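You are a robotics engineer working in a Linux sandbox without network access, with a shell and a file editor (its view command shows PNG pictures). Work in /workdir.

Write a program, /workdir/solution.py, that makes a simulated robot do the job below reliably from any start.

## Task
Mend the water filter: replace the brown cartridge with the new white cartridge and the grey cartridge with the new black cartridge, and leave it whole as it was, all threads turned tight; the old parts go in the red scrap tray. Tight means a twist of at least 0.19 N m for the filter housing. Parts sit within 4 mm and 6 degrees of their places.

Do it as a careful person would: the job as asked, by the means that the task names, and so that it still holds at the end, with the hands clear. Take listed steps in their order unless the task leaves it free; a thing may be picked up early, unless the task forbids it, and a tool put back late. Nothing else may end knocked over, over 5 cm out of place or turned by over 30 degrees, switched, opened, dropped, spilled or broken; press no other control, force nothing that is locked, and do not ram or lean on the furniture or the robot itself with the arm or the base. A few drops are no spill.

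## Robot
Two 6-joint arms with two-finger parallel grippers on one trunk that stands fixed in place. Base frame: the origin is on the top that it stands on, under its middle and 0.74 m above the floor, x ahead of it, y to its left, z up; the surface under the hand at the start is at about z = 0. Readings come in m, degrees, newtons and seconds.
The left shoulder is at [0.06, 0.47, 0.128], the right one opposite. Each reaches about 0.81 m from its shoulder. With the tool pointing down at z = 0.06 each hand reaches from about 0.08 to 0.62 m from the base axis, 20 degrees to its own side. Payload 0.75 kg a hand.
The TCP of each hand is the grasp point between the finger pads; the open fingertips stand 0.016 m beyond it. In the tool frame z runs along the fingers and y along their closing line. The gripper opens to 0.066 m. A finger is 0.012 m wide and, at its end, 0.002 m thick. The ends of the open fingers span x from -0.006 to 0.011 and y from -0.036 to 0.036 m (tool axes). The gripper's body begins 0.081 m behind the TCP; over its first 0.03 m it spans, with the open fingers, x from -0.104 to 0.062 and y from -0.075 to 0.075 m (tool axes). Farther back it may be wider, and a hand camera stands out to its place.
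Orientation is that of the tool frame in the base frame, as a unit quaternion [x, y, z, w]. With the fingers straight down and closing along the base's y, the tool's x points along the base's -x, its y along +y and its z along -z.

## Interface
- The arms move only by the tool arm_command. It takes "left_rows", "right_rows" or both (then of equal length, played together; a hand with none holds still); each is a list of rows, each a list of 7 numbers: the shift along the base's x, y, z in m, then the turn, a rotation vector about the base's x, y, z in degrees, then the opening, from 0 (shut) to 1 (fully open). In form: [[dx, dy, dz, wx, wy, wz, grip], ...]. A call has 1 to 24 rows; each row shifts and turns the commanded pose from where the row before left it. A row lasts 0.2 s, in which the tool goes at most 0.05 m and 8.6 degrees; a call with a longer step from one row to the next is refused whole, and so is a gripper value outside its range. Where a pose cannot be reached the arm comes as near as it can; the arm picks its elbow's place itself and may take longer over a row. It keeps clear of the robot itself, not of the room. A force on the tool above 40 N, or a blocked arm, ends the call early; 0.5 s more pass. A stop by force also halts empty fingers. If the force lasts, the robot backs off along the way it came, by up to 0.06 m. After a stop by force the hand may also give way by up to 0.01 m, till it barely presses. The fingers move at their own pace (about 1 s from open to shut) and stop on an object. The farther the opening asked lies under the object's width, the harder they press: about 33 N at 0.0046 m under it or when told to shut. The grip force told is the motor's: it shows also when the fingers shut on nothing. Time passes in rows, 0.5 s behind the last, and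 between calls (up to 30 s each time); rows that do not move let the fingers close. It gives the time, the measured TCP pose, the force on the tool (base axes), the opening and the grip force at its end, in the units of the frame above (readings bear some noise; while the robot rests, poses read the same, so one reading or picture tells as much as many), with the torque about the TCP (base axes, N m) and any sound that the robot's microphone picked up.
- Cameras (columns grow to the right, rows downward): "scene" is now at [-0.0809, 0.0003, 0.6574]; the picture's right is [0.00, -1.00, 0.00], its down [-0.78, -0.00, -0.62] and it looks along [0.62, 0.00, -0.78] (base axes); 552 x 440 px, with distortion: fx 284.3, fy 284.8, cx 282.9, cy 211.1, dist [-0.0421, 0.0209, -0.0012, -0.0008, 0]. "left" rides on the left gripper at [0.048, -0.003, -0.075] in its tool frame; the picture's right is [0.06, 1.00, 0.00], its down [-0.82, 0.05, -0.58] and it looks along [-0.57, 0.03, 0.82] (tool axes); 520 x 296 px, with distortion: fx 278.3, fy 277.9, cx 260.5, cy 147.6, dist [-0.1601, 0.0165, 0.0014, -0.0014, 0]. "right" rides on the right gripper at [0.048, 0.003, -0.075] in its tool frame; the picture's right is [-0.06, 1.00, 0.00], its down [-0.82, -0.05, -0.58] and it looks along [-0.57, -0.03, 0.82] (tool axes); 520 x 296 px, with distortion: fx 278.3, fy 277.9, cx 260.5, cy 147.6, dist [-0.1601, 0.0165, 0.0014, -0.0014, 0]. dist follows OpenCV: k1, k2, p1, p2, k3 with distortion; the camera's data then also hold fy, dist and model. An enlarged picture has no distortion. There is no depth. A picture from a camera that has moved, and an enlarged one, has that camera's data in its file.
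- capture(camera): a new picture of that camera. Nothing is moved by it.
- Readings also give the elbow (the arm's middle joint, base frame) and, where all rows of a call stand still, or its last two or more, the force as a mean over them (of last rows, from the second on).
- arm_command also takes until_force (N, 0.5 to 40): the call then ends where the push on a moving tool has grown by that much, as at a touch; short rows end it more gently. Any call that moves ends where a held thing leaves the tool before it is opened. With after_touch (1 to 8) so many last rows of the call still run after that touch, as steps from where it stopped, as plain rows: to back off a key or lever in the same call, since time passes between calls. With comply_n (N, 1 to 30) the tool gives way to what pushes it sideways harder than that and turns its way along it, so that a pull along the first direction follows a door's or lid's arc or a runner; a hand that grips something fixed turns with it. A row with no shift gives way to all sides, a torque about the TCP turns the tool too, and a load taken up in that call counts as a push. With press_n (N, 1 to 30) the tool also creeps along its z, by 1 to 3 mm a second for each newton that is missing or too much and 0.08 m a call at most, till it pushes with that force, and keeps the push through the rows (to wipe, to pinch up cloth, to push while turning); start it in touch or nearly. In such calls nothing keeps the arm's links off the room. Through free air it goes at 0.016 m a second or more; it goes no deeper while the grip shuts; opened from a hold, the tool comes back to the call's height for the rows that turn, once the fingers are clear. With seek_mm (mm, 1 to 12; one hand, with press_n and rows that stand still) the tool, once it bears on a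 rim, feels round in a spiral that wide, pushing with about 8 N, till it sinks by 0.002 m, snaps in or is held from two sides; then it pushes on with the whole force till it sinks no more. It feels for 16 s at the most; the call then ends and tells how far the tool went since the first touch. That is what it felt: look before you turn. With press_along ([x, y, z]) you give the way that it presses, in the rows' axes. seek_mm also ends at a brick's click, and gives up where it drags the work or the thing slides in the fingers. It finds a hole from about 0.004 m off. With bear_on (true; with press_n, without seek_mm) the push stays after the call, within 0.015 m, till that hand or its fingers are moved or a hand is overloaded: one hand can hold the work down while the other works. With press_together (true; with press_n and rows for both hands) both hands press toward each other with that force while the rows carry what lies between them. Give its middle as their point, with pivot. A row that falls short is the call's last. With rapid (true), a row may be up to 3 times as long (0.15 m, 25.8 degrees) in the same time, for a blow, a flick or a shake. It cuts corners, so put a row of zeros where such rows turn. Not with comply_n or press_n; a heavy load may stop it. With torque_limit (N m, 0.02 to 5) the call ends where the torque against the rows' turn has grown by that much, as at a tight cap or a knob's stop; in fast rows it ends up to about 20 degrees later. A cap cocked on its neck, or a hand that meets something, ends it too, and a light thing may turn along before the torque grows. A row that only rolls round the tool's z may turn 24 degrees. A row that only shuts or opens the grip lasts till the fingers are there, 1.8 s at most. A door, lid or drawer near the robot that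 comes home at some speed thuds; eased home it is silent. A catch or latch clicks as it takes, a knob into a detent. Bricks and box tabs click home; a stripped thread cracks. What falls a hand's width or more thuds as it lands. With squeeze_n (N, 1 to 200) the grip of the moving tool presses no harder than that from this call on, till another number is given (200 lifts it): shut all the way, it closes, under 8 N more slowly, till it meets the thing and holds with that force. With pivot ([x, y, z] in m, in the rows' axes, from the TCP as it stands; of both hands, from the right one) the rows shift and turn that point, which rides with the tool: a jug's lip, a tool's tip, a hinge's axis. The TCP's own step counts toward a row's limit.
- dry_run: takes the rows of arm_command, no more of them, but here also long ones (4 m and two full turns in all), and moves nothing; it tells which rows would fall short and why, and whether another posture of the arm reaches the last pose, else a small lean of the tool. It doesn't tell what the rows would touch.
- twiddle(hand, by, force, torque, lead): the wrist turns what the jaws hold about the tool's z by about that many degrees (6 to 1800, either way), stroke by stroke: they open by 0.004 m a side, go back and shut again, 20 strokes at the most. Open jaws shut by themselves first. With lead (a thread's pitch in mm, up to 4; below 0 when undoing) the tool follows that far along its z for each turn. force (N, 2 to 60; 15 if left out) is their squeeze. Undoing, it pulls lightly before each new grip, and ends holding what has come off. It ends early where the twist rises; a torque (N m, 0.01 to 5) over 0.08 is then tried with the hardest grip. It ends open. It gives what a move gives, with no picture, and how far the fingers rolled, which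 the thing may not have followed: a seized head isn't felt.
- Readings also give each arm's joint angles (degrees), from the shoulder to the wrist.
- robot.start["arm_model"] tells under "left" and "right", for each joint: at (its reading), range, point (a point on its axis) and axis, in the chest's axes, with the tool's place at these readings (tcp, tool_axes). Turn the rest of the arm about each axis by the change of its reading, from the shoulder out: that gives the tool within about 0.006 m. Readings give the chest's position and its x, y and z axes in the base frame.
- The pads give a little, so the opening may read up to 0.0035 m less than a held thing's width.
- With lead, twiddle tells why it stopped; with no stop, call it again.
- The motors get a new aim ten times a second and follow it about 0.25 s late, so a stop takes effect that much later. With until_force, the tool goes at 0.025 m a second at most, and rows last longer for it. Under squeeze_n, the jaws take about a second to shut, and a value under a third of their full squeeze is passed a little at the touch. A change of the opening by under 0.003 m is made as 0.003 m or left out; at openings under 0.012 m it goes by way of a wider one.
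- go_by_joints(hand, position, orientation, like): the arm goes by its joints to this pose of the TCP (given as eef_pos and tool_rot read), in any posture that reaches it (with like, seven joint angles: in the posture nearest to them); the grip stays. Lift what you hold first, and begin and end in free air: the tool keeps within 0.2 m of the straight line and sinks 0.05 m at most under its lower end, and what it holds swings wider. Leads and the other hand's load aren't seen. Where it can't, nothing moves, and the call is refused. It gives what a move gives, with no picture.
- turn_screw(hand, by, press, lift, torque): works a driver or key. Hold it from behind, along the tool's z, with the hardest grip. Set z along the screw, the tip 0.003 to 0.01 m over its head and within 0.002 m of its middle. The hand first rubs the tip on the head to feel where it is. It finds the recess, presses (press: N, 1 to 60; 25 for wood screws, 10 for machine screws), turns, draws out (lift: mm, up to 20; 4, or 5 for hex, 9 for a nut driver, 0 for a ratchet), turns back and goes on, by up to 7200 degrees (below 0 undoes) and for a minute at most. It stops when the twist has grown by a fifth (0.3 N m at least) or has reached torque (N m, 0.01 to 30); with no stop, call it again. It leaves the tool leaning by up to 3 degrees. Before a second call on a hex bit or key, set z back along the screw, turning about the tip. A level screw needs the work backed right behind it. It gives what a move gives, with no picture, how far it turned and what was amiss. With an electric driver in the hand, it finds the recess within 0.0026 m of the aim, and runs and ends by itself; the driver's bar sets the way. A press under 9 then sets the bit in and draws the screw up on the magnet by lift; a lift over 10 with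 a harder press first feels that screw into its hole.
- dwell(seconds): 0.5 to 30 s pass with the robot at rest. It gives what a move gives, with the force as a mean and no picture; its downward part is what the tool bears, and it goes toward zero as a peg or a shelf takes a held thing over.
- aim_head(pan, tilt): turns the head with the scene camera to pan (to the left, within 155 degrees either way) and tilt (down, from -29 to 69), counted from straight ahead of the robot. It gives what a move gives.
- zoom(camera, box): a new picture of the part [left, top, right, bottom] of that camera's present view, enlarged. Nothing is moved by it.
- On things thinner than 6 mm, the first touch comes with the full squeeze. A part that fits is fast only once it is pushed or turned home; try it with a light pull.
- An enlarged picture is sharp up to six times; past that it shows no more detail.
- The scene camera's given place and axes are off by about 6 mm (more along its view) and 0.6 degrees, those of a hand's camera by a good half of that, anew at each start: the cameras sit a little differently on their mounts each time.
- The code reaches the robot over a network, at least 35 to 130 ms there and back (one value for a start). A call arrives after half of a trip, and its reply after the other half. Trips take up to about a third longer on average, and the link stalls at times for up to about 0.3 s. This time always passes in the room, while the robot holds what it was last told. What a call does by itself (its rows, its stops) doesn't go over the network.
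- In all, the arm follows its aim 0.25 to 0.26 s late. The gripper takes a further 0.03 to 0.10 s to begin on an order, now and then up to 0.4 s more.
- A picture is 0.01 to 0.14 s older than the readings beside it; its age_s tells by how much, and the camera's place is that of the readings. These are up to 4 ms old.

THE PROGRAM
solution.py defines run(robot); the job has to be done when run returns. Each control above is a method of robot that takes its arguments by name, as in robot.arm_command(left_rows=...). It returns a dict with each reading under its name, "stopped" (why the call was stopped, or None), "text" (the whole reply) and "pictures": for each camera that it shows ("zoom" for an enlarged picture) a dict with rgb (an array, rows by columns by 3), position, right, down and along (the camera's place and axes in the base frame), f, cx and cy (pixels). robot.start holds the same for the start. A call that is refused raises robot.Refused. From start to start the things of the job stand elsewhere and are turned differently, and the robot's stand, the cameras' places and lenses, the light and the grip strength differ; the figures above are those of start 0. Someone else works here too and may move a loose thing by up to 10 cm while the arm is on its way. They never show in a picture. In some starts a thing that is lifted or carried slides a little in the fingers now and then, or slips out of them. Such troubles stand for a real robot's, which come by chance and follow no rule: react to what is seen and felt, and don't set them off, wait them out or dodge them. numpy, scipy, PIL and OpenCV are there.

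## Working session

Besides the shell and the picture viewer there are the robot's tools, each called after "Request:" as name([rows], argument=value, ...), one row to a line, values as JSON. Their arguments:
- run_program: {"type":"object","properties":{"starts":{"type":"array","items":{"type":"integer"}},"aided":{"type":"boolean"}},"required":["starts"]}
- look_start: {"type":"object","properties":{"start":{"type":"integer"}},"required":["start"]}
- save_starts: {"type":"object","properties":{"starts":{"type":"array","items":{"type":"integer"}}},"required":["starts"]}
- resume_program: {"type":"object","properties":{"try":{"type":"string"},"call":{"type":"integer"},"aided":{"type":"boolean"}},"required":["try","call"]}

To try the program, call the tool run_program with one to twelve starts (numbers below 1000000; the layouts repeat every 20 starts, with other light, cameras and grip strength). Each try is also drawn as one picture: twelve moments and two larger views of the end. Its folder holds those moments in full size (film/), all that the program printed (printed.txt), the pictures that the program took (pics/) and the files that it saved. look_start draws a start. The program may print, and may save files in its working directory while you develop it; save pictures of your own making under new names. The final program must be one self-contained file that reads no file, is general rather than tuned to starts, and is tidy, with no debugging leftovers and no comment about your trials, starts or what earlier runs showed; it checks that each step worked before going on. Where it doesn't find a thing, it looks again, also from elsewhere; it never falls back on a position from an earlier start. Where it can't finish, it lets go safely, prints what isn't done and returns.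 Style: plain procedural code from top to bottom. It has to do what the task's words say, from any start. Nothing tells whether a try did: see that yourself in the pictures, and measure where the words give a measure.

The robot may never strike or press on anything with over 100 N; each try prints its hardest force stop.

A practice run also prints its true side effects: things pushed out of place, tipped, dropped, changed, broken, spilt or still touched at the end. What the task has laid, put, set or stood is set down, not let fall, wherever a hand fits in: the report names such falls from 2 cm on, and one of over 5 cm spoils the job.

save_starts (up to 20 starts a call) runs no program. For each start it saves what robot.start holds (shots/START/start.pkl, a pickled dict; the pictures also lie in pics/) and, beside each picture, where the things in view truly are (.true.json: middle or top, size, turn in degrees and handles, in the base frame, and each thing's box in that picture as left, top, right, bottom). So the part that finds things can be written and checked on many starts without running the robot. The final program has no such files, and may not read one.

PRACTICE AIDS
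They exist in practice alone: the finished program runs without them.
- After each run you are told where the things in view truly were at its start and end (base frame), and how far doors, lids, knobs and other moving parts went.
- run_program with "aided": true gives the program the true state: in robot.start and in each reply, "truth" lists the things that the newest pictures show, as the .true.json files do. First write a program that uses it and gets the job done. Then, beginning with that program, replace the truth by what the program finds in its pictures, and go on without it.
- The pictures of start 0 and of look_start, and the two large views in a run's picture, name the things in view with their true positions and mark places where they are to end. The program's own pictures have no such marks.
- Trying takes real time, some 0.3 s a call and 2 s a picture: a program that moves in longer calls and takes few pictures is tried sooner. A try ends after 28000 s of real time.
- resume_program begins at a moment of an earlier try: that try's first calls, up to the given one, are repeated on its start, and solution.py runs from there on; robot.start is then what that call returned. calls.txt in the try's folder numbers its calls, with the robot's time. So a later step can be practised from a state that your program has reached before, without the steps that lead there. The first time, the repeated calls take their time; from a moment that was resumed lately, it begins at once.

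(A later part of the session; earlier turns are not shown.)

```bash
cd /workdir && wc -l src/*.py && cat src/a_base.py src/c_move.py
```

```text
  265 src/a_base.py
  285 src/b_see.py
  226 src/c_move.py
  186 src/d_find.py
  594 src/e_job.py
 1556 total
"""Mends the water filter with two arms.

Each thing is modelled by convex pieces. Matching their outlines to the pictures finds the
things and, at the same time, shows how far the cameras and the joint readings are off. The same
pieces keep the hands and their loads clear of everything else.

Poses are 4 x 4 frames, in metres and radians. A thing's frame lies in the middle of its foot.
"""
import cv2
import numpy as np
from numpy.linalg import inv, norm
from scipy.sparse.csgraph import dijkstra
from scipy.spatial.transform import Rotation

HANDS = ('left', 'right')
UP = np.array([0.0, 0.0, 1.0])

state = {}   # the robot, its latest readings and what has been learnt of its errors
things = {}  # name -> kind, what it is on (None while it is lost) and its pose on that


class Trouble(Exception):
    """A step did not work."""


# ------------------------------------------------------------------------------------ frames

def frame(place=(0, 0, 0), turn=(0, 0, 0)):
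    result = np.eye(4)
    result[:3, :3] = cv2.Rodrigues(np.array(turn, float))[0]
    result[:3, 3] = place
    return result


def spin(degrees):
    return frame(turn=(0, 0, np.radians(degrees)))


def about(point, turn, shift=0):
    """A turn about a point, then a shift."""
    result = frame(turn=turn)
    result[:3, 3] = point - result[:3, :3] @ point + shift
    return result


def raised(pose, height):
    return frame((0, 0, height)) @ pose


def apply(pose, points):
    return np.asarray(points) @ pose[..., :3, :3].swapaxes(-1, -2) + pose[..., None, :3, 3]


def difference(start, end):
    """The shift and the rotation vector that lead from one pose to the other."""
    return end[:3, 3] - start[:3, 3], Rotation.from_matrix(end[:3, :3] @ start[:3, :3].T).as_rotvec()


def heading_of(pose):
    """By how many degrees a frame's y axis is turned from the base's."""
    return np.degrees(np.arctan2(-pose[0, 1], pose[1, 1]))


def unit(vectors):
    return vectors / (norm(vectors, axis=-1, keepdims=True) + 1e-12)


def angle(first, second):
    return np.degrees(np.arccos(np.clip((first * second).sum(-1), -1, 1)))


def grid(*values):
    return np.stack(np.meshgrid(*values, indexing='ij'), -1).reshape(-1, len(values))


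def leaning(tilt):
    """A tool frame that points down, leaning by tilt degrees toward +x, and closes along y."""
    return frame(turn=(0, np.radians(180 - tilt), 0))


# ------------------------------------------------------------------------------------ shapes

FACES = np.array([(np.cos(a) * np.cos(b), np.sin(a) * np.cos(b), np.sin(b)) for a, b in
                  np.radians(grid(np.arange(0, 360, 22.5), (-60, -30, 0, 30, 60)))] + [UP, -UP])


def piece(colour, corners):
    """A convex piece; one without a colour only hides things and stands in the way."""
    corners = np.array(corners, float)
    middle = corners.mean(0)
    return {'colour': colour, 'corners': corners, 'bounds': (corners @ FACES.T).max(0),
            'middle': middle, 'radius': norm(corners - middle, axis=1).max()}


def lathe(colour, *rings, x=0.0, y=0.0):
    """A round piece through rings of (height, radius)."""
    turns = np.radians(np.arange(0, 360, 7.5))
    return piece(colour, [(x + r * np.cos(a), y + r * np.sin(a), z) for z, r in rings for a in turns])


def slab(colour, half_x, half_y, zs, corner, fillets):
    """A box with round corners whose lower and upper edges are rounded by the two fillets."""
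    turns = np.radians(np.arange(3.75, 360, 7.5))
    way = np.stack([np.cos(turns), np.sin(turns)], -1)
    core = np.sign(way) * (half_x - corner, half_y - corner)
    levels = [(z + side * fillet * (1 - np.sin(a)), corner - fillet * (1 - np.cos(a)))
              for z, side, fillet in zip(zs, (1, -1), fillets) for a in np.radians((0, 30, 60, 90))]
    return piece(colour, np.unique([(*xy, z) for z, radius in levels for xy in core + way * radius], axis=0))


def block(colour, xs, ys, zs):
    return piece(colour, grid(xs, ys, zs))


def cartridge(body, caps=None):
    ends = [lathe('hole', (z, 0.0078)) for z in (0, 0.12)]
    if caps:
        return ends + [lathe(caps, (0, 0.0222), (0.0063, 0.0232)), lathe(body, (0.0063, 0.0215), (0.1137, 0.0215)),
                       lathe(caps, (0.1137, 0.0232), (0.12, 0.0222))]
    return ends + [lathe(body, (0, 0.0218), (0.002, 0.0226), (0.118, 0.0226), (0.12, 0.0218))]


SOCKETS = (0.07, -0.07)
SHAPES = {
    'filter': [slab('white', 0.0543, 0.1345, (0, 0.03), 0.0046, (0.004, 0.004)),
               lathe('white', (0.03, 0.0109), (0.161, 0.0109)), lathe('white', (0.161, 0.008), (0.171, 0.0076)),
               block(None, (0.04, 0.084), (-0.123, -0.11), (0.03, 0.07)),
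               block(None, (0.071, 0.085), (-0.123, -0.11), (0.07, 0.2)),
               block(None, (0.071, 0.085), (-0.195, -0.11), (0.18, 0.224))]
    + [lathe('blue', (0.0303, 0.038), (0.036, 0.038), y=y) for y in SOCKETS]
    + [lathe('white', (0.036, 0.034), (0.06, 0.034), y=y) for y in SOCKETS],
    'cover': [slab('white', 0.0494, 0.1192, (0, 0.0514), 0.013, (0.008, 0.009)),
              slab('blue', 0.0078, 0.0398, (0.0514, 0.0722), 0.004, (0, 0.0039))],
    'housing': [lathe('blue', (0, 0.0389), (0.0167, 0.0389), (0.026, 0.03)), lathe(None, (0.026, 0.03), (0.1, 0.03)),
                lathe('blue', (0.1002, 0.0301), (0.111, 0.0301), (0.116, 0.027)),
                lathe('blue', (0.116, 0.0196), (0.134, 0.0196))],
    'white': cartridge('white'),
    'black': cartridge(None, 'green'),
    'brown': cartridge('brown'),
    'grey': cartridge('grey'),
    'tray': [block('red', (x * 0.078, x * 0.084), (-0.095, 0.095), (0, 0.039)) for x in (-1, 1)]
    + [block('red', (-0.08, 0.08), (y * 0.093, y * 0.099), (0, 0.039)) for y in (-1, 1)]
    + [block('red', (-0.078, 0.078), (-0.093, 0.093), (0, 0.004))],
    'leaflet': [piece('white', [(x, y, z) for x, z in ((-0.0955, 0), (0.053, 0.266)) for y in (-0.21, 0.21)]),
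                block('white', (-0.09, 0.0965), (-0.208, 0.208), (0, 0.002))],
    'fingers': [piece('black', [(x, side * y, z) for z, xs, ys in ((0.016, (-0.0024, 0.0076), (0.033, 0.035)),
                                                                     (-0.012, (-0.007, 0.0156), (0.033, 0.046)))
                                for x in xs for y in ys]) for side in (-1, 1)],
    'robot': [lathe(None, (0, 0.05), (0.6, 0.05), x=-0.01)]
    + [lathe(None, (0, r), (z, r), x=0.06, y=y) for r, z in ((0.115, 0.04), (0.07, 0.16)) for y in (-0.47, 0.47)],
}
CARTRIDGES = ('white', 'black', 'brown', 'grey')
WIDTH = {'cover': 0.0155, 'housing': 0.039, **dict.fromkeys(CARTRIDGES, 0.0445)}  # where it is held
PINCH = {'cover': 0.067, 'housing': 0.1305, **dict.fromkeys(CARTRIDGES, 0.102)}   # how high it is held

COVER_SEAT = 0.14      # heights of the feet of the parts on the filter
CARTRIDGE_SEAT = 0.036
HOUSING_TIGHT = 0.048
HOUSING_LOOSE = 0.057
THREAD_PITCH = 0.003
TIGHTENING = 0.45      # N m as read, which leaves room for the wrist's friction
TRAY_FLOOR = 0.004


def distance(part, points):
    return (points @ FACES.T - part['bounds']).max(-1)


def skin(kind):
    """Points spread over the surface of a thing."""
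    points = []
    for part in SHAPES[kind]:
        low, high = part['corners'].min(0), part['corners'].max(0)
        inner = grid(*[np.linspace(a, b, 2 + int((b - a) / 0.016)) for a, b in zip(low, high)])
        points += [part['corners'][::3], inner[abs(distance(part, inner) + 0.002) < 0.0035]]
    points = np.vstack(points)
    return points[np.unique(np.round(points / 0.012), axis=0, return_index=True)[1]]


SKIN = {kind: skin(kind) for kind in WIDTH}


# ------------------------------------------------------------------- the arms and their errors

UPPER_ARM, FOREARM, WRIST_TO_TCP = 0.306, 0.3, 0.2

# One vector holds all that is estimated. Its last three parts are taken anew for each look.
MOUNT = {'scene': slice(0, 6), 'left': slice(6, 12), 'right': slice(12, 18)}  # camera on its mount
OFFSETS = {'left': slice(18, 24), 'right': slice(24, 30)}                     # joint readings
SHIFTS = {'left': slice(30, 36), 'right': slice(36, 42)}                      # arm's foot, gripper
FILTER = slice(42, 45)                                                        # x, y and heading
SLACK = {'left': slice(45, 51), 'right': slice(51, 57)}                       # play of the tool
MOVE = slice(57, 63)                                                          # the thing looked at
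LASTING = 45
FIRST_DOUBT = np.r_[[0.005] * 3, [0.008] * 3, ([0.004] * 3 + [0.007] * 3) * 2,
                    [0.015, 0.01, 0.01, 0.04, 0.04, 0.05] * 2, ([0.004] * 3 + [0.0015] * 3) * 2, 0.05, 0.05, 0.2]
DRIFT = np.r_[[0.0] * 18, [0.0004, 0.0004, 0.0004, 0.001, 0.001, 0.001] * 2, [0.0] * 15]
SLACK_DOUBT = np.array(([0.0005] * 3 + [0.003] * 3) * 2)


def joints(hand, tools):
    """A point on each of the six joint axes and their directions, for one tool frame or many."""
    along = tools[..., :3, 2]
    wrist = tools[..., :3, 3] - WRIST_TO_TCP * along
    shoulder = state['shoulder'][hand] + 0 * wrist
    span = norm(wrist - shoulder, axis=-1, keepdims=True)
    line = (wrist - shoulder) / span
    side = unit(np.cross(UP, line))
    cosine = np.clip((UPPER_ARM ** 2 + span ** 2 - FOREARM ** 2) / (2 * UPPER_ARM * span), -1, 1)
    elbow = shoulder + UPPER_ARM * (cosine * line + np.sqrt(1 - cosine ** 2) * np.cross(line, side))
    fore = unit(wrist - elbow)
    return ([shoulder, shoulder, elbow, wrist, wrist, wrist],
            [UP, side, side, fore, unit(np.cross(fore, along)), along])


def skewed(hand, pose, axes, errors):
    """The true tool frame for one that is read; with the errors negated, the other way round."""
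    for point, axis, offset in reversed(list(zip(*axes, errors[OFFSETS[hand]]))):
        pose = about(point, axis * offset) @ pose
    at_foot, at_gripper = errors[SHIFTS[hand]].reshape(2, 3)
    return frame(at_foot) @ pose @ frame(at_gripper)


def reading(hand, reply=None):
    reply = reply or state['reply']
    return frame(reply[hand + '_eef_pos'], Rotation.from_quat(reply[hand + '_tool_rot']).as_rotvec())


def arms_now():
    return {hand: (reading(hand), joints(hand, reading(hand))) for hand in HANDS}


def anchor(on, errors=None, arms=None):
    """The true frame of what a thing is on: the table, the filter or a hand."""
    errors = state['errors'] if errors is None else errors
    if on in HANDS:
        told, axes = arms[on] if arms else (reading(on), joints(on, reading(on)))
        return skewed(on, told, axes, errors) @ frame(*errors[SLACK[on]].reshape(2, 3))
    if on == 'table':
        return np.eye(4)
    x, y, heading = errors[FILTER]
    return frame((x, y, 0), (0, 0, heading))


def place_of(name):
    return anchor(things[name]['on']) @ things[name]['pose']


def note(name, on, place):
    """Records that a thing is on something, at this place in the room."""
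    things[name].update(on=on, pose=inv(anchor(on)) @ place)


def ask(control, **arguments):
    robot = state['robot']
    try:
        reply = getattr(robot, control)(**arguments)
    except robot.Refused as refusal:
        raise Trouble(f'{control} was refused: {refusal}')
    if 'left_eef_pos' in reply:
        state['reply'] = reply
        state['heard'] += ' '.join(line for line in reply['text'].splitlines() if line.startswith('heard'))
    return reply


# ------------------------------------------------------------------------------------ moving

HOME = {hand: frame((0.28, y, 0.33)) @ leaning(0) for hand, y in zip(HANDS, (0.5, -0.5))}


LONGEST_TURN = np.radians(160)  # in one go, so that its direction is beyond doubt
JOINT_LAG = np.array([0.002, 0.015, 0.004, 0.001, 0.001, 0.001])  # radians
JOINT_STIFFNESS = np.array([45, 265, 230, 80, 40, 15])            # N m per radian


def load_of(hand):
    return next((name for name in things if things[name]['on'] == hand), None)


def gaps(points, skip=()):
    """The distance from each point to the nearest thing that is not held, up to 0.1 m."""
    gap = np.full(len(points), 0.1)
    for name, thing in things.items():
        if name not in skip and thing['on'] and thing['on'] not in HANDS:
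            local = apply(inv(place_of(name)), points)
            for part in SHAPES[thing['kind']]:
                near = np.flatnonzero(norm(local - part['middle'], axis=1) - part['radius'] < gap)
                gap[near] = np.minimum(gap[near], distance(part, local[near]))
    return gap


def hand_points(opening):
    """Points on the fingers and on the gripper's body, in the tool's frame."""
    sections = ((0.016, 0.007, 0.003), (0.002, 0.011, 0.009), (-0.014, 0.016, 0.016), (-0.03, 0.021, 0.022),
                (-0.046, 0.026, 0.028), (-0.062, 0.03, 0.034))
    fingers = [(x * half, side * (opening / 2 + out * thick), z) for z, half, thick in sections
               for x, out, side in grid((-1, 0, 1), (0, 1), (-1, 1))]
    body = grid(np.linspace(-0.104, 0.062, 9), np.linspace(-0.075, 0.075, 7), [-0.081])
    return np.vstack([fingers, body, grid((-0.13, 0.065), (-0.025, 0.025), (-0.11, -0.15)), [(0.055, 0, -0.066)]])


def room(hand, tools, opening, load=None, skip=()):
    """For each tool frame, the least gap of hand, forearm and load to the things and the table."""
    points = hand_points(opening) if load is None else np.vstack([hand_points(opening), load])
    elbow, wrist = joints(hand, tools)[0][2:4]
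    forearm = wrist[:, None] + np.linspace(0, 1, 7)[:, None] * (elbow - wrist)[:, None]
    points = np.concatenate([apply(tools, points), forearm], 1)
    gap = np.minimum(gaps(points.reshape(-1, 3), skip).reshape(points.shape[:2]), points[..., 2])
    gap[:, -7:] -= 0.045
    return gap.min(1)


def strain(hand, tools):
    """How awkward each tool frame is for the arm; infinite where it cannot be reached."""
    points, axes = joints(hand, tools)
    span = norm(points[3] - points[0], axis=-1)
    pitch, swing, roll = angle(axes[3], axes[5]), angle(axes[1], axes[4]), angle(axes[4], tools[..., :3, 1])
    reached = (span > 0.2) & (span < 0.595) & (pitch > 20) & (pitch < 121) & (swing < 80) & (roll < 165)
    cost = (np.maximum(span - 0.54, 0) / 0.035) ** 2 + (roll / 130) ** 2 + (np.maximum(50 - pitch, 0) / 20) ** 2
    return np.where(reached, cost, np.inf)


def crowding(gap):
    return np.where(gap > 0.004, (np.maximum(0.025 - gap, 0) / 0.01) ** 2, np.inf)


def send(hand, steps, expected=(), **options):
    """Plays steps of shift and turn. Gives True if they ended early for an expected reason."""
    rows = []
    for step in steps:
        count = int(max(norm(step[:3]) / 0.049, np.degrees(norm(step[3:])) / 8.5)) + 1
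        rows += [np.r_[step[:3] / count, np.degrees(step[3:]) / count, state['grip'][hand]].tolist()] * count
    for first in range(0, len(rows), 24):
        reply = ask('arm_command', **{hand + '_rows': rows[first:first + 24]}, **options)
        for row in rows[first:first + 24]:
            state['aim'][hand] = frame(turn=np.radians(row[3:6])) @ state['aim'][hand]
        stopped = reply['stopped']
        if stopped or 'out of reach' in reply['text']:
            state['aim'][hand] = reading(hand)
        if stopped and any(words in stopped for words in expected):
            return True
        if stopped:
            raise Trouble(stopped)
    return False


def jacobian(hand, tool):
    points, axes = np.array(joints(hand, tool))
    return np.vstack([np.cross(axes, tool[:3, 3] - points).T, axes.T])


def move(hand, poses, step=0.03, turn_step=7.0, lead=6, **options):
    """Moves the tool through true poses, at most step metres and turn_step degrees a row.

    Friction makes each joint trail its command; where a joint turns back, that lag is added.
    """
    steps, tool, lag = [], reading(hand), state['lag'][hand]
    to_aim = np.eye(6)
    to_aim[3:, 3:] = state['aim'][hand][:3, :3] @ tool[:3, :3].T
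    for pose in poses:
        shift, turn = difference(tool, skewed(hand, pose, joints(hand, pose), -state['errors']))
        count = int(max(norm(shift) / step, np.degrees(norm(turn)) / turn_step)) + 1
        wanted = np.r_[shift, turn] / count
        for _ in range(count):
            slopes, before = jacobian(hand, tool), lag
            lag = np.clip(lag + lead * np.linalg.solve(slopes, wanted), -JOINT_LAG, JOINT_LAG)
            steps.append(to_aim @ wanted + slopes @ (lag - before))
            tool = about(tool[:3, 3], wanted[3:], wanted[:3]) @ tool
    stopped = send(hand, steps, **options)
    shift, turn = difference(reading(hand), tool)
    if 'out of reach' in state['reply']['text'] and max(norm(shift), 0.1 * norm(turn)) > 0.02:
        raise Trouble(f'the {hand} hand falls short')
    short = np.linalg.solve(jacobian(hand, tool), np.r_[shift, turn])
    state['lag'][hand] = np.clip(lag + short, -JOINT_LAG, JOINT_LAG) * (not stopped)
    return stopped


def nudge(hand, shift, turn=(0, 0, 0)):
    """Adds a small step to the command, as is needed where the hand may bear on something."""
    tool = anchor(hand)
    move(hand, [about(tool[:3, 3], turn, shift) @ tool], step=0.0085, lead=0)


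def bear(hand, newtons):
    """Winds up the soft joints so that the hand presses straight down with about this force."""
    slopes = jacobian(hand, reading(hand))
    per_newton = -slopes[2] / JOINT_STIFFNESS
    send(hand, [slopes @ per_newton * (newtons - state['reply'][hand + '_wrist_force'][2])])
    state['lag'][hand] = np.clip(per_newton * newtons, -JOINT_LAG, JOINT_LAG)


def settle(hand, pose, within=0.0015, **options):
    """Moves to a pose and works off what the soft joints leave over."""
    for _ in range(10):
        move(hand, [pose], **options)
        shift, turn = difference(anchor(hand), pose)
        if norm(shift) < within and norm(turn) < within / 0.1:
            return


def set_fingers(hand, opening):
    state['grip'][hand] = min(opening / 0.066, 1.0)
    send(hand, [np.zeros(6)])


def between(start, end):
    shift, turn = difference(start, end)
    count = int(max(norm(shift) / 0.015, norm(turn) / 0.1)) + 2
    return np.array([about(start[:3, 3], turn * share, shift * share) @ start for share in np.linspace(0, 1, count)])


def route(hand, goal):
    """The poses of a short way to the goal that keeps the hand and its load clear."""
    start, name = anchor(hand), load_of(hand)
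    load = apply(things[name]['pose'], SKIN[things[name]['kind']]) if name else None
    opening = state['reply'][hand + '_opening']
    ends, random = np.array([start, goal]), np.random.default_rng(0)
    end_gaps = room(hand, ends, opening, load)

    def is_clear(tools, margin):
        away = norm(tools[:, None, :3, 3] - ends[:, :3, 3], axis=-1)
        needed = np.minimum(margin, (end_gaps - 0.003 + 0.15 * away).min(1))
        fine = np.isfinite(strain(hand, tools)) | (away[:, 0] < 0.02)
        fine[fine] = room(hand, tools[fine], opening, load) >= needed[fine]
        return fine

    if norm(difference(start, goal)[1]) < LONGEST_TURN and is_clear(between(start, goal), 0.03).all():
        return [goal]
    nodes = [raised(end, height) for end in ends for height in (0.02, 0.05, 0.09, 0.14)]
    for end in ends[random.integers(0, 2, 500)]:
        place = end[:3, 3] + random.normal(0, 0.1, 3) + random.uniform() * (ends[:, :3, 3].mean(0) - end[:3, 3])
        outward = place - state['shoulder'][hand]
        turn = np.degrees(np.arctan2(outward[1], outward[0])) - heading_of(end)
        node = spin(turn + random.uniform(-40, 40) if random.uniform() < 0.5 else 0) @ end
        node[:3, 3] = place
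        nodes.append(node)
    nodes = np.array(nodes)
    nodes = np.concatenate([ends, nodes[is_clear(nodes, 0.025)][:200]])
    turns = np.arccos(np.clip((np.einsum('aij,bij->ab', nodes[:, :3, :3], nodes[:, :3, :3]) - 1) / 2, -1, 1))
    for margin in (0.025, 0.012):
        lengths = norm(nodes[:, None, :3, 3] - nodes[:, :3, 3], axis=-1) + 0.08 * turns + 0.04
        lengths[turns > LONGEST_TURN] = 0
        proven = set()
        for _ in range(500):
            before = dijkstra(lengths, indices=0, return_predecessors=True)[1]
            if before[1] < 0:
                break
            way = [1]
            while way[0]:
                way.insert(0, before[way[0]])
            for a, b in zip(way, way[1:]):
                if (a, b) not in proven and not is_clear(between(nodes[a], nodes[b]), margin).all():
                    lengths[a, b] = lengths[b, a] = 0
                    break
                proven.add((a, b))
            else:
                return nodes[way[1:]]
    raise Trouble(f'the {hand} hand finds no clear way')


def travel(hand, goal, within=0.005):
    for pose in route(hand, goal):
        settle(hand, pose, within)


def go_home(hand):
    if norm(reading(hand)[:3, 3] - HOME[hand][:3, 3]) > 0.04:
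        travel(hand, HOME[hand], 0.02)
    if state['grip'][hand] < 1:
        set_fingers(hand, 0.066)


def lower(hand, pose):
    """Goes down toward a pose in small steps till the load bears. Gives the height left over."""
    heights, forces, asked = [], [], []
    for _ in range(40):
        shift, turn = difference(anchor(hand), pose)
        heights.append(-shift[2])
        forces.append(state['reply'][hand + '_wrist_force'][2])
        sunk = -np.diff(heights)
        behind = (asked - sunk)[1:]  # the first step only takes up the joints' play
        held_up = behind[-5:].sum() > 0.012 or (behind[-3:].sum() > 0.0065 and heights[-1] < 0.006)
        pushed = len(asked) >= 2 and sunk[-1] < asked[-1] / 2 and forces[-1] > max(min(forces[1:]), 3) + 9
        if held_up or pushed or heights[-1] < -0.02:
            break
        asked.append(np.clip(heights[-1] / 3, 0.003, 0.008))
        gain = 0.6 if len(heights) < 2 or sunk[-1] > 0.0015 else 0
        nudge(hand, np.r_[gain * shift[:2], -asked[-1]], gain * turn)
    return heights[-1]
```

```bash
cd /workdir && sed -n 1,420p src/e_job.py
```

```text
# ------------------------------------------------------------------------ picking and placing

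TILTS = range(0, 61, 5)


def grips(kind):
    """The tool frames, in a thing's own frame, with which it can be held, and their tilts."""
    return [(tilt, frame((0, 0, PINCH[kind])) @ spin(heading) @ leaning(tilt) @ frame((-0.003, 0, -0.008)))
            for tilt in TILTS for heading in ((90, -90) if kind == 'cover' else (0,))]


def symmetries(kind):
    """The turns that leave a thing as it is."""
    turns = [np.eye(4)] if kind == 'cover' else [spin(heading) for heading in range(0, 360, 15)]
    if kind in CARTRIDGES:
        turns += [frame((0, 0, 0.12), (np.pi, 0, 0)) @ turn for turn in turns]
    return np.array(turns)


def lift_height(kind, on):
    """How far a thing has to rise to be free of its seat."""
    if on == 'table':
        return 0.05
    return {'cover': 0.06, 'housing': 0.118}.get(kind, 0.04)


def righted(name, on, pose):
    """The pose from which a thing is lifted: in a socket, it is first stood upright."""
    if on == 'table':
        return pose
    seat = anchor('filter') @ state['seat'][name]
    return seat @ spin(heading_of(inv(seat) @ pose))


def best_pose(hand, name, grip, poses, on, costs=0.0):
    """Of these poses of a thing, and their turns, the one at which this grip suits the hand best."""
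    kind = things[name]['kind']
    turns = symmetries(kind)
    costs = np.repeat(np.zeros(len(poses)) + costs, len(turns))
    poses, upright = [(np.reshape(some, (-1, 1, 4, 4)) @ turns).reshape(-1, 4, 4)
                      for some in (poses, [righted(name, on, pose) for pose in poses])]
    stages = np.array([poses] + [raised(upright, lift_height(kind, on) * share) for share in (0.5, 1)]) @ grip
    costs = costs + strain(hand, stages).max(0) + 30 * (poses @ grip)[:, 2, 1] ** 2
    order = np.argsort(costs)[:min(np.isfinite(costs).sum(), 60)]
    if not len(order):
        return np.inf, None
    gap = room(hand, stages[:, order].reshape(-1, 4, 4), open_for(kind), skip=[name]).reshape(3, -1).min(0)
    costs = costs[order] + crowding(gap)
    return costs.min(), poses[order[costs.argmin()]]


def open_for(kind):
    return 0.036 if kind == 'cover' else 0.066


def free_spots(name):
    """Poses on bare, visible table for a thing to stand at, and how cramped each is."""
    view, cell = state['bare view'], 0.005
    cells = grid(*[np.arange(low, high, cell) for low, high in TABLE], [0])
    shape = (len(np.arange(*TABLE[0], cell)), -1)
    tones = tone(colours(view, pixels(view, apply(inv(eye(view)), cells)).reshape(*shape, 2)))
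    wood = np.nanmedian(tones[(norm(cells - (0.3, 0, 0), axis=1) < 0.35).reshape(shape)], 0)
    bare = norm((tones - wood) * (1, 0.7, 0.3), axis=-1) < 0.2
    bare = cv2.medianBlur(np.pad(bare, 1).astype(np.uint8), 3)
    margin = cv2.distanceTransform(bare, cv2.DIST_L2, 3)[1:-1, 1:-1] * cell
    kind = things[name]['kind']
    poses = np.array([frame((x, y, 0)) @ spin(heading) for x, y, heading in
                      grid(np.arange(0.1, 0.57, 0.03), np.arange(-0.6, 0.61, 0.03),
                           range(0, 360, 30) if kind == 'cover' else [0])])
    feet = apply(poses, SKIN[kind][SKIN[kind][:, 2] < 0.003] + 0.02 * UP)
    index = np.clip(((feet[..., :2] - np.array(TABLE)[:, 0]) / cell).astype(int), 0, np.array(margin.shape) - 1)
    free = margin[index[..., 0], index[..., 1]].min(1)
    poses, feet, free = poses[free > 0.02], feet[free > 0.02], free[free > 0.02]
    gap = gaps(feet.reshape(-1, 3), [name]).reshape(feet.shape[:2]).min(1)
    costs = (np.maximum(0.05 - free, 0) / 0.03) ** 2 + (np.maximum(0.09 - gap, 0) / 0.03) ** 2
    return poses[gap > 0.035], costs[gap > 0.035]


def destinations(name, where):
    """The poses that will do for a thing, their costs, and what it is then on."""
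    if where == 'tray':
        spots = grid((-0.03, 0, 0.03), (-0.045, 0, 0.045), [TRAY_FLOOR])
        poses = np.array([place_of('tray') @ frame(spot) for spot in spots])
        gap = gaps(poses[:, :3, 3] + 0.02 * UP, [name, 'tray'])
        costs = 20 * abs(spots[:, 0]) + 2 * (spots[:, 1] == 0) + 100 * np.maximum(0.06 - gap, 0)
        return poses[gap > 0.035], costs[gap > 0.035], 'table'
    if where == 'table':
        poses, costs = free_spots(name)
        in_the_middle = np.maximum(0.3 - abs(poses[:, 1, 3]), 0) / 0.1
        return poses, costs + in_the_middle + 2 * norm(poses[:, :2, 3] - place_of(name)[:2, 3], axis=1), 'table'
    return [anchor('filter') @ state['seat'][name]], np.zeros(1), 'socket'


def plan(name, where):
    """Chooses the hand and the grip. Where no grip will do at both ends, also gives the grip
    with which the thing is to be taken on from the table."""
    kind, on = things[name]['kind'], things[name]['on']
    poses, costs, then_on = destinations(name, where)
    options = []
    for hand in HANDS:
        for tilt, grip in grips(kind):
            picking, pose = best_pose(hand, name, grip, [place_of(name)], on)
            placing = best_pose(hand, name, grip, poses, then_on, costs)[0]
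            options.append({'hand': hand, 'grip': grip, 'pose': pose, 'picking': picking + (tilt / 30) ** 2,
                            'placing': placing + (tilt / 30) ** 2})
    direct = min(options, key=lambda option: option['picking'] + option['placing'])
    first, second = [min(options, key=lambda option: option[key]) for key in ('picking', 'placing')]
    if not np.isfinite(first['picking'] + second['placing']):
        raise Trouble(f'no hand can move the {name}')
    if direct['picking'] + direct['placing'] < first['picking'] + second['placing'] + 7:
        return direct, None
    return first, second


def drawn_back(hand, tool, far):
    """A tool frame drawn back along the fingers, leaning outward where the arm's reach needs it."""
    leans = np.linspace(0, 8 * far, 11)
    side = joints(hand, tool)[1][1]
    tools = np.array([about(tool[:3, 3], -side * lean) @ tool @ frame((0, 0, -far)) for lean in leans])
    return tools[(np.maximum(strain(hand, tools), 2) + 10 * leans).argmin()]


def approach(hand, name, grip):
    """Brings the open fingers round a thing, looking at it again on the way."""
    set_fingers(hand, open_for(things[name]['kind']))
    travel(hand, drawn_back(hand, place_of(name) @ grip, 0.065))
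    for far in (0.028, 0.0):
        before = place_of(name)
        found = fit([take(hand)], name, 0.02 if far else 0.0, known=not far)
        if found != 'seen' and fit([take('scene')], name, known=True) == 'gone' and found == 'gone':
            things[name]['on'] = None
            raise Trouble(f'the {name} is not where it was')
        things[name]['pose'] = things[name]['pose'] @ turn_back(before, place_of(name), things[name]['kind'])
        if norm(difference(before, place_of(name))[0]) > 0.008:
            settle(hand, drawn_back(hand, place_of(name) @ grip, 0.065), 0.003)
        settle(hand, drawn_back(hand, place_of(name) @ grip, far), 0.003 if far else 0.002, step=0.012, turn_step=4)


def turn_back(before, after, kind):
    """Undoes any turn of a round thing about its own axis, which no picture can tell."""
    turn = inv(after) @ before
    return np.eye(4) if kind == 'cover' else spin(np.degrees(np.arctan2(turn[1, 0], turn[0, 0])))


def is_holding(hand, name):
    return abs(state['reply'][hand + '_opening'] - WIDTH[things[name]['kind']]) < 0.006


def grasp(hand, name):
    """Shuts the fingers. If they land on the wider part below a knob, tries again higher up."""
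    kind = things[name]['kind']
    for _ in range(3):
        set_fingers(hand, 0)
        if is_holding(hand, name):
            return
        if kind != 'housing' or state['reply'][hand + '_opening'] < WIDTH[kind]:
            break
        set_fingers(hand, open_for(kind))
        nudge(hand, 0.004 * UP)
    raise Trouble(f'the {hand} hand has no hold of the {name}')


def inspect(hand, name):
    """Measures how a held thing sits in the fingers, between which it may have slid or swung."""
    if not is_holding(hand, name):
        raise Trouble(f'the {name} has slipped')
    views = [take(hand), enlarge('scene', apply(place_of(name), [(0, 0, 0.04)])[0], 0.15)]
    before = things[name]['pose']
    for swing in np.radians((0, 15, -15, 30, -30)):
        things[name]['pose'] = frame(turn=(0, swing, 0)) @ before
        if fit(views, name, 0.012, strict=True) == 'seen':
            return
    things[name]['pose'] = before
    fit(views, name, 0.012)


def slide(hand, name, base, height):
    """Takes a held thing straight up or down, to some height over a pose."""
    tool = base @ inv(things[name]['pose'])
    now = anchor(hand)[2, 3] - tool[2, 3]
    for stage in np.linspace(now, height, int(abs(height - now) / 0.03) + 2)[1:]:
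        settle(hand, raised(tool, stage), 0.002, step=0.008)


def pick(hand, name, pose, grip):
    kind, on = things[name]['kind'], things[name]['on']
    note(name, on, pose)
    approach(hand, name, grip)
    grasp(hand, name)
    note(name, hand, place_of(name))
    start = righted(name, on, place_of(name))
    if norm(difference(place_of(name), start)[1]) > 0.08:
        settle(hand, raised(start, 0.004) @ inv(things[name]['pose']), 0.004, step=0.005, turn_step=2)
    height = place_of(name)[2, 3]
    for pull in range(7 if kind == 'cover' else 4):
        if pull > 1 and kind == 'housing' and on != 'table':
            turn_hand(hand, grip, 10)
        nudge(hand, 0.01 * UP)
        if place_of(name)[2, 3] > height + 0.008:
            break
    else:
        things[name]['screwed'] = kind == 'housing'
        release(hand, name, on)
        raise Trouble(f'the {name} does not come up')
    slide(hand, name, start, lift_height(kind, on))
    inspect(hand, name)


def release(hand, name, on):
    """Lets go of a thing that bears on something, and draws the hand back."""
    place = place_of(name)
    bear(hand, 0)
    set_fingers(hand, open_for(things[name]['kind']))
    note(name, on, place)
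    back_off(hand)


def back_off(hand):
    tool = anchor(hand)
    move(hand, [drawn_back(hand, tool, far) for far in (0.015, 0.03, 0.05)], step=0.012, turn_step=4)
    settle(hand, drawn_back(hand, tool, 0.05), 0.006)


def carry(hand, name, where, onward=None):
    """Carries a held thing to above a place that is free, and gives that place."""
    for _ in range(4):
        poses, costs, on = destinations(name, 'table' if onward else where)
        if onward:
            poses, costs = free_spots(name)
            tools = poses[:, None] @ symmetries(things[name]['kind']) @ onward['grip']
            costs = costs + strain(onward['hand'], raised(tools, 0.05)).min(1)
        cost, goal = best_pose(hand, name, inv(things[name]['pose']), poses, on, costs)
        if not np.isfinite(cost):
            raise Trouble(f'the {hand} hand cannot reach a place for the {name}')
        travel(hand, raised(goal, lift_height(things[name]['kind'], on)) @ inv(things[name]['pose']), 0.003)
        if on != 'table' or not survey():
            return goal, on
    raise Trouble(f'the place for the {name} keeps changing')


def set_down(hand, name, goal):
    inspect(hand, name)
    slide(hand, name, goal, 0.02)
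    if lower(hand, goal @ inv(things[name]['pose'])) > 0.01:
        raise Trouble(f'something is under the {name}')
    place = place_of(name)
    release(hand, name, 'table')
    note(name, 'table', frame((place - goal)[:3, 3] * (1, 1, 0)) @ goal)


def seat(hand, name, goal):
    """Puts a held part in its seat on the filter, feeling for the way in where it has to."""
    kind = things[name]['kind']
    near = {'cover': 0.028, 'housing': 0.02}.get(kind, 0.036)
    inspect(hand, name)
    settle(hand, raised(goal, lift_height(kind, 'socket')) @ inv(things[name]['pose']))
    for _ in range(4):
        inspect(hand, name)
        slide(hand, name, goal, near)
        inspect(hand, name)
        settle(hand, raised(goal, near) @ inv(things[name]['pose']))
        state['heard'] = ''
        left = lower(hand, goal @ inv(things[name]['pose']))
        if left > (0.0015 if kind == 'housing' else 0.004):
            send(hand, [np.zeros(6)] * 2, expected=['sank', 'felt', 'gave up', 'snap'],
                 press_n=5 if kind in CARTRIDGES else 8, seek_mm=6, press_along=[0, 0, -1])
        for newtons in range(12, 34, 3) if kind == 'cover' else []:
            if 'snap' not in state['heard'] and place_of(name)[2, 3] < goal[2, 3] + 0.005:
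                bear(hand, newtons)
        inspect(hand, name)
        left = place_of(name)[2, 3] - goal[2, 3]
        if 'snap' in state['heard'] if kind == 'cover' else -0.004 < left < 0.002 + 0.003 * (kind in CARTRIDGES):
            if kind == 'housing':
                turn_hand(hand, inv(things[name]['pose']), -23)
                things[name]['screwed'] = True
            release(hand, name, 'socket')
            return note(name, 'filter' if kind == 'cover' else 'socket', goal)
        bear(hand, 0)
        slide(hand, name, goal, near)
    raise Trouble(f'the {name} does not go into its seat')


def put(hand, name, where, onward=None):
    goal, on = carry(hand, name, where, onward)
    (set_down if on == 'table' else seat)(hand, name, goal)
    go_home(hand)


def is_at(name, where):
    kind, on = things[name]['kind'], things[name]['on']
    if where == 'tray':
        middle = apply(inv(place_of('tray')) @ place_of(name), [(0, 0, 0.06)])[0]
        return on == 'table' and (abs(middle[:2]) < (0.07, 0.085)).all()
    if where == 'table':
        return on == 'table'
    if on != 'socket' or kind == 'cover':
        return on == 'filter'
    look_in_seat(name)
    locate(name)
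    shift, turn = difference(state['seat'][name], things[name]['pose'])
    return things[name]['on'] == 'socket' and norm(shift[:2]) < 0.004 and shift[2] < 0.003 and norm(turn[:2]) < 0.07


def bring(name, where):
    """Brings a thing to the table, the tray or its seat, by way of the table if no hand reaches both."""
    for _ in range(4):
        survey()
        state['bare view'] = state['views']['scene']
        for needed in [name] + ['tray'] * (where == 'tray'):
            locate(needed)
        if is_at(name, where):
            return
        if things[name].get('screwed') and things[name]['on'] != 'table':
            unscrew(name)
        option, onward = plan(name, where)
        go_home(HANDS[option['hand'] == 'left'])
        pick(option['hand'], name, option['pose'], option['grip'])
        put(option['hand'], name, where, onward)
    raise Trouble(f'the {name} does not stay where it is put')


# ------------------------------------------------------------------------------------ threads

def on_neck(name, height):
    """Records that a housing sits this high on its neck. Gives the frame of its foot."""
    height = np.clip(height, HOUSING_TIGHT, HOUSING_LOOSE)
    things[name].update(on='socket', pose=frame((*state['seat'][name][:2, 3], height)))
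    return frame(place_of(name)[:3, 3])


def thread_height(name):
    """Measures how high a housing sits on its neck."""
    things[name]['on'] = 'socket'
    look_in_seat(name)
    if not things[name]['on']:
        things[name]['screwed'] = False
        raise Trouble(f'the {name} is not upright on its neck')
    return things[name]['pose'][2, 3]


def plan_strokes(name):
    """The hand, the grip and the sweep (degrees) that suit turning a housing on its neck."""
    foot, best = frame(place_of(name)[:3, 3] * (1, 1, 0) + HOUSING_LOOSE * UP), (np.inf,)
    for hand in HANDS:
        for tilt in (0, 3, 6, 10, 15, 20, 25):
            grip = frame((0, 0, PINCH['housing'])) @ leaning(tilt) @ frame((0, 0, -0.008))
            for middle, sweep in grid(range(-120, 121, 15), (190, 150, 120, 90)):
                tools = np.array([foot @ spin(middle + sweep * share) @ grip for share in np.linspace(-0.5, 0.5, 9)])
                cost = strain(hand, tools).max() + tilt * sweep / 700 + 600 / sweep
                if cost < best[0]:
                    cost += crowding(room(hand, raised(tools, -0.009), 0.066, skip=[name]).min() + 0.01)
                    best = min(best, (cost, hand, spin(middle) @ grip, sweep), key=lambda option: option[0])
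    if not np.isfinite(best[0]):
        raise Trouble(f'no hand can turn the {name}')
    return best[1:]


def reach_for_knob(name, way):
    """Brings a hand to a housing that is to be turned left (way 1) or right (-1)."""
    hand, grip, sweep = plan_strokes(name)
    foot = on_neck(name, thread_height(name))
    grip = spin(-way * sweep / 2) @ grip
    approach(hand, name, inv(place_of(name)) @ foot @ grip)
    return hand, grip, way * sweep


def turn_hand(hand, grip, degrees, rise=0.0, **options):
    """Turns the hand about the axis of what it has in this grip. Gives True if the twist stopped it."""
    foot = anchor(hand) @ inv(grip)
    return move(hand, [foot @ frame(rise * share * UP) @ spin(degrees * share) @ grip
                       for share in np.linspace(0, 1, int(abs(degrees) / 24) + 2)[1:]], lead=0, **options)


def stroke(hand, name, grip, sweep, push=0, **options):
    """Takes hold of a housing's knob and turns it by sweep degrees, following the thread."""
    height = things[name]['pose'][2, 3]
    start = on_neck(name, height) @ grip
    way = np.sign(sweep)
    done = (way * (heading_of(anchor(hand)) - heading_of(start)) + 60) % 360 - 60
    if done > 10:
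        turn_hand(hand, grip, -way * done, turn_step=8.4)
    shift, turn = difference(anchor(hand), start)
    if norm(shift) > 0.0025 or norm(turn[:2]) > 0.03:
        settle(hand, start, 0.002)
    grasp(hand, name)
    if push:
        bear(hand, push)
    rise = on_neck(name, height + sweep / 360 * THREAD_PITCH)[2, 3] - height
    return turn_hand(hand, grip, sweep, rise, **options)


def unscrew(name):
    """Turns a housing to the end of its thread and a little beyond, there holding it down."""
    hand, grip, sweep = reach_for_knob(name, 1)
    heights = []
    for _ in range(int(1900 / sweep)):
        heights.append(thread_height(name))
        to_go = (HOUSING_LOOSE - on_neck(name, heights[-1])[2, 3]) / THREAD_PITCH * 360 + 130
        if to_go > sweep + 220:
            blocked = stroke(hand, name, grip, sweep, turn_step=8.4)
        else:
            blocked = stroke(hand, name, grip, min(sweep, to_go), 11, turn_step=5, torque_limit=0.4, expected=['torque'])
            bear(hand, 0)
        set_fingers(hand, 0.066)
        rises = len(heights) < 3 or heights[-1] > heights[-3] + 0.0005
        if blocked or to_go <= sweep or not rises:
            things[name]['screwed'] = False
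            return back_off(hand)
    raise Trouble(f'the {name} does not come loose')


def tighten(name):
    """Turns a housing down till the twist has risen. Gives whether it is then home."""
    hand, grip, sweep = reach_for_knob(name, -1)
    for _ in range(int(1900 / -sweep)):
        on_neck(name, thread_height(name))
        nearly_home = things[name]['pose'][2, 3] < HOUSING_TIGHT + 0.0008 - sweep / 360 * THREAD_PITCH
        stopped = stroke(hand, name, grip, sweep, turn_step=1.6 if nearly_home else 6.1,
                         torque_limit=0.3, expected=['torque'])
        for _ in range(10 if stopped else 0):
```

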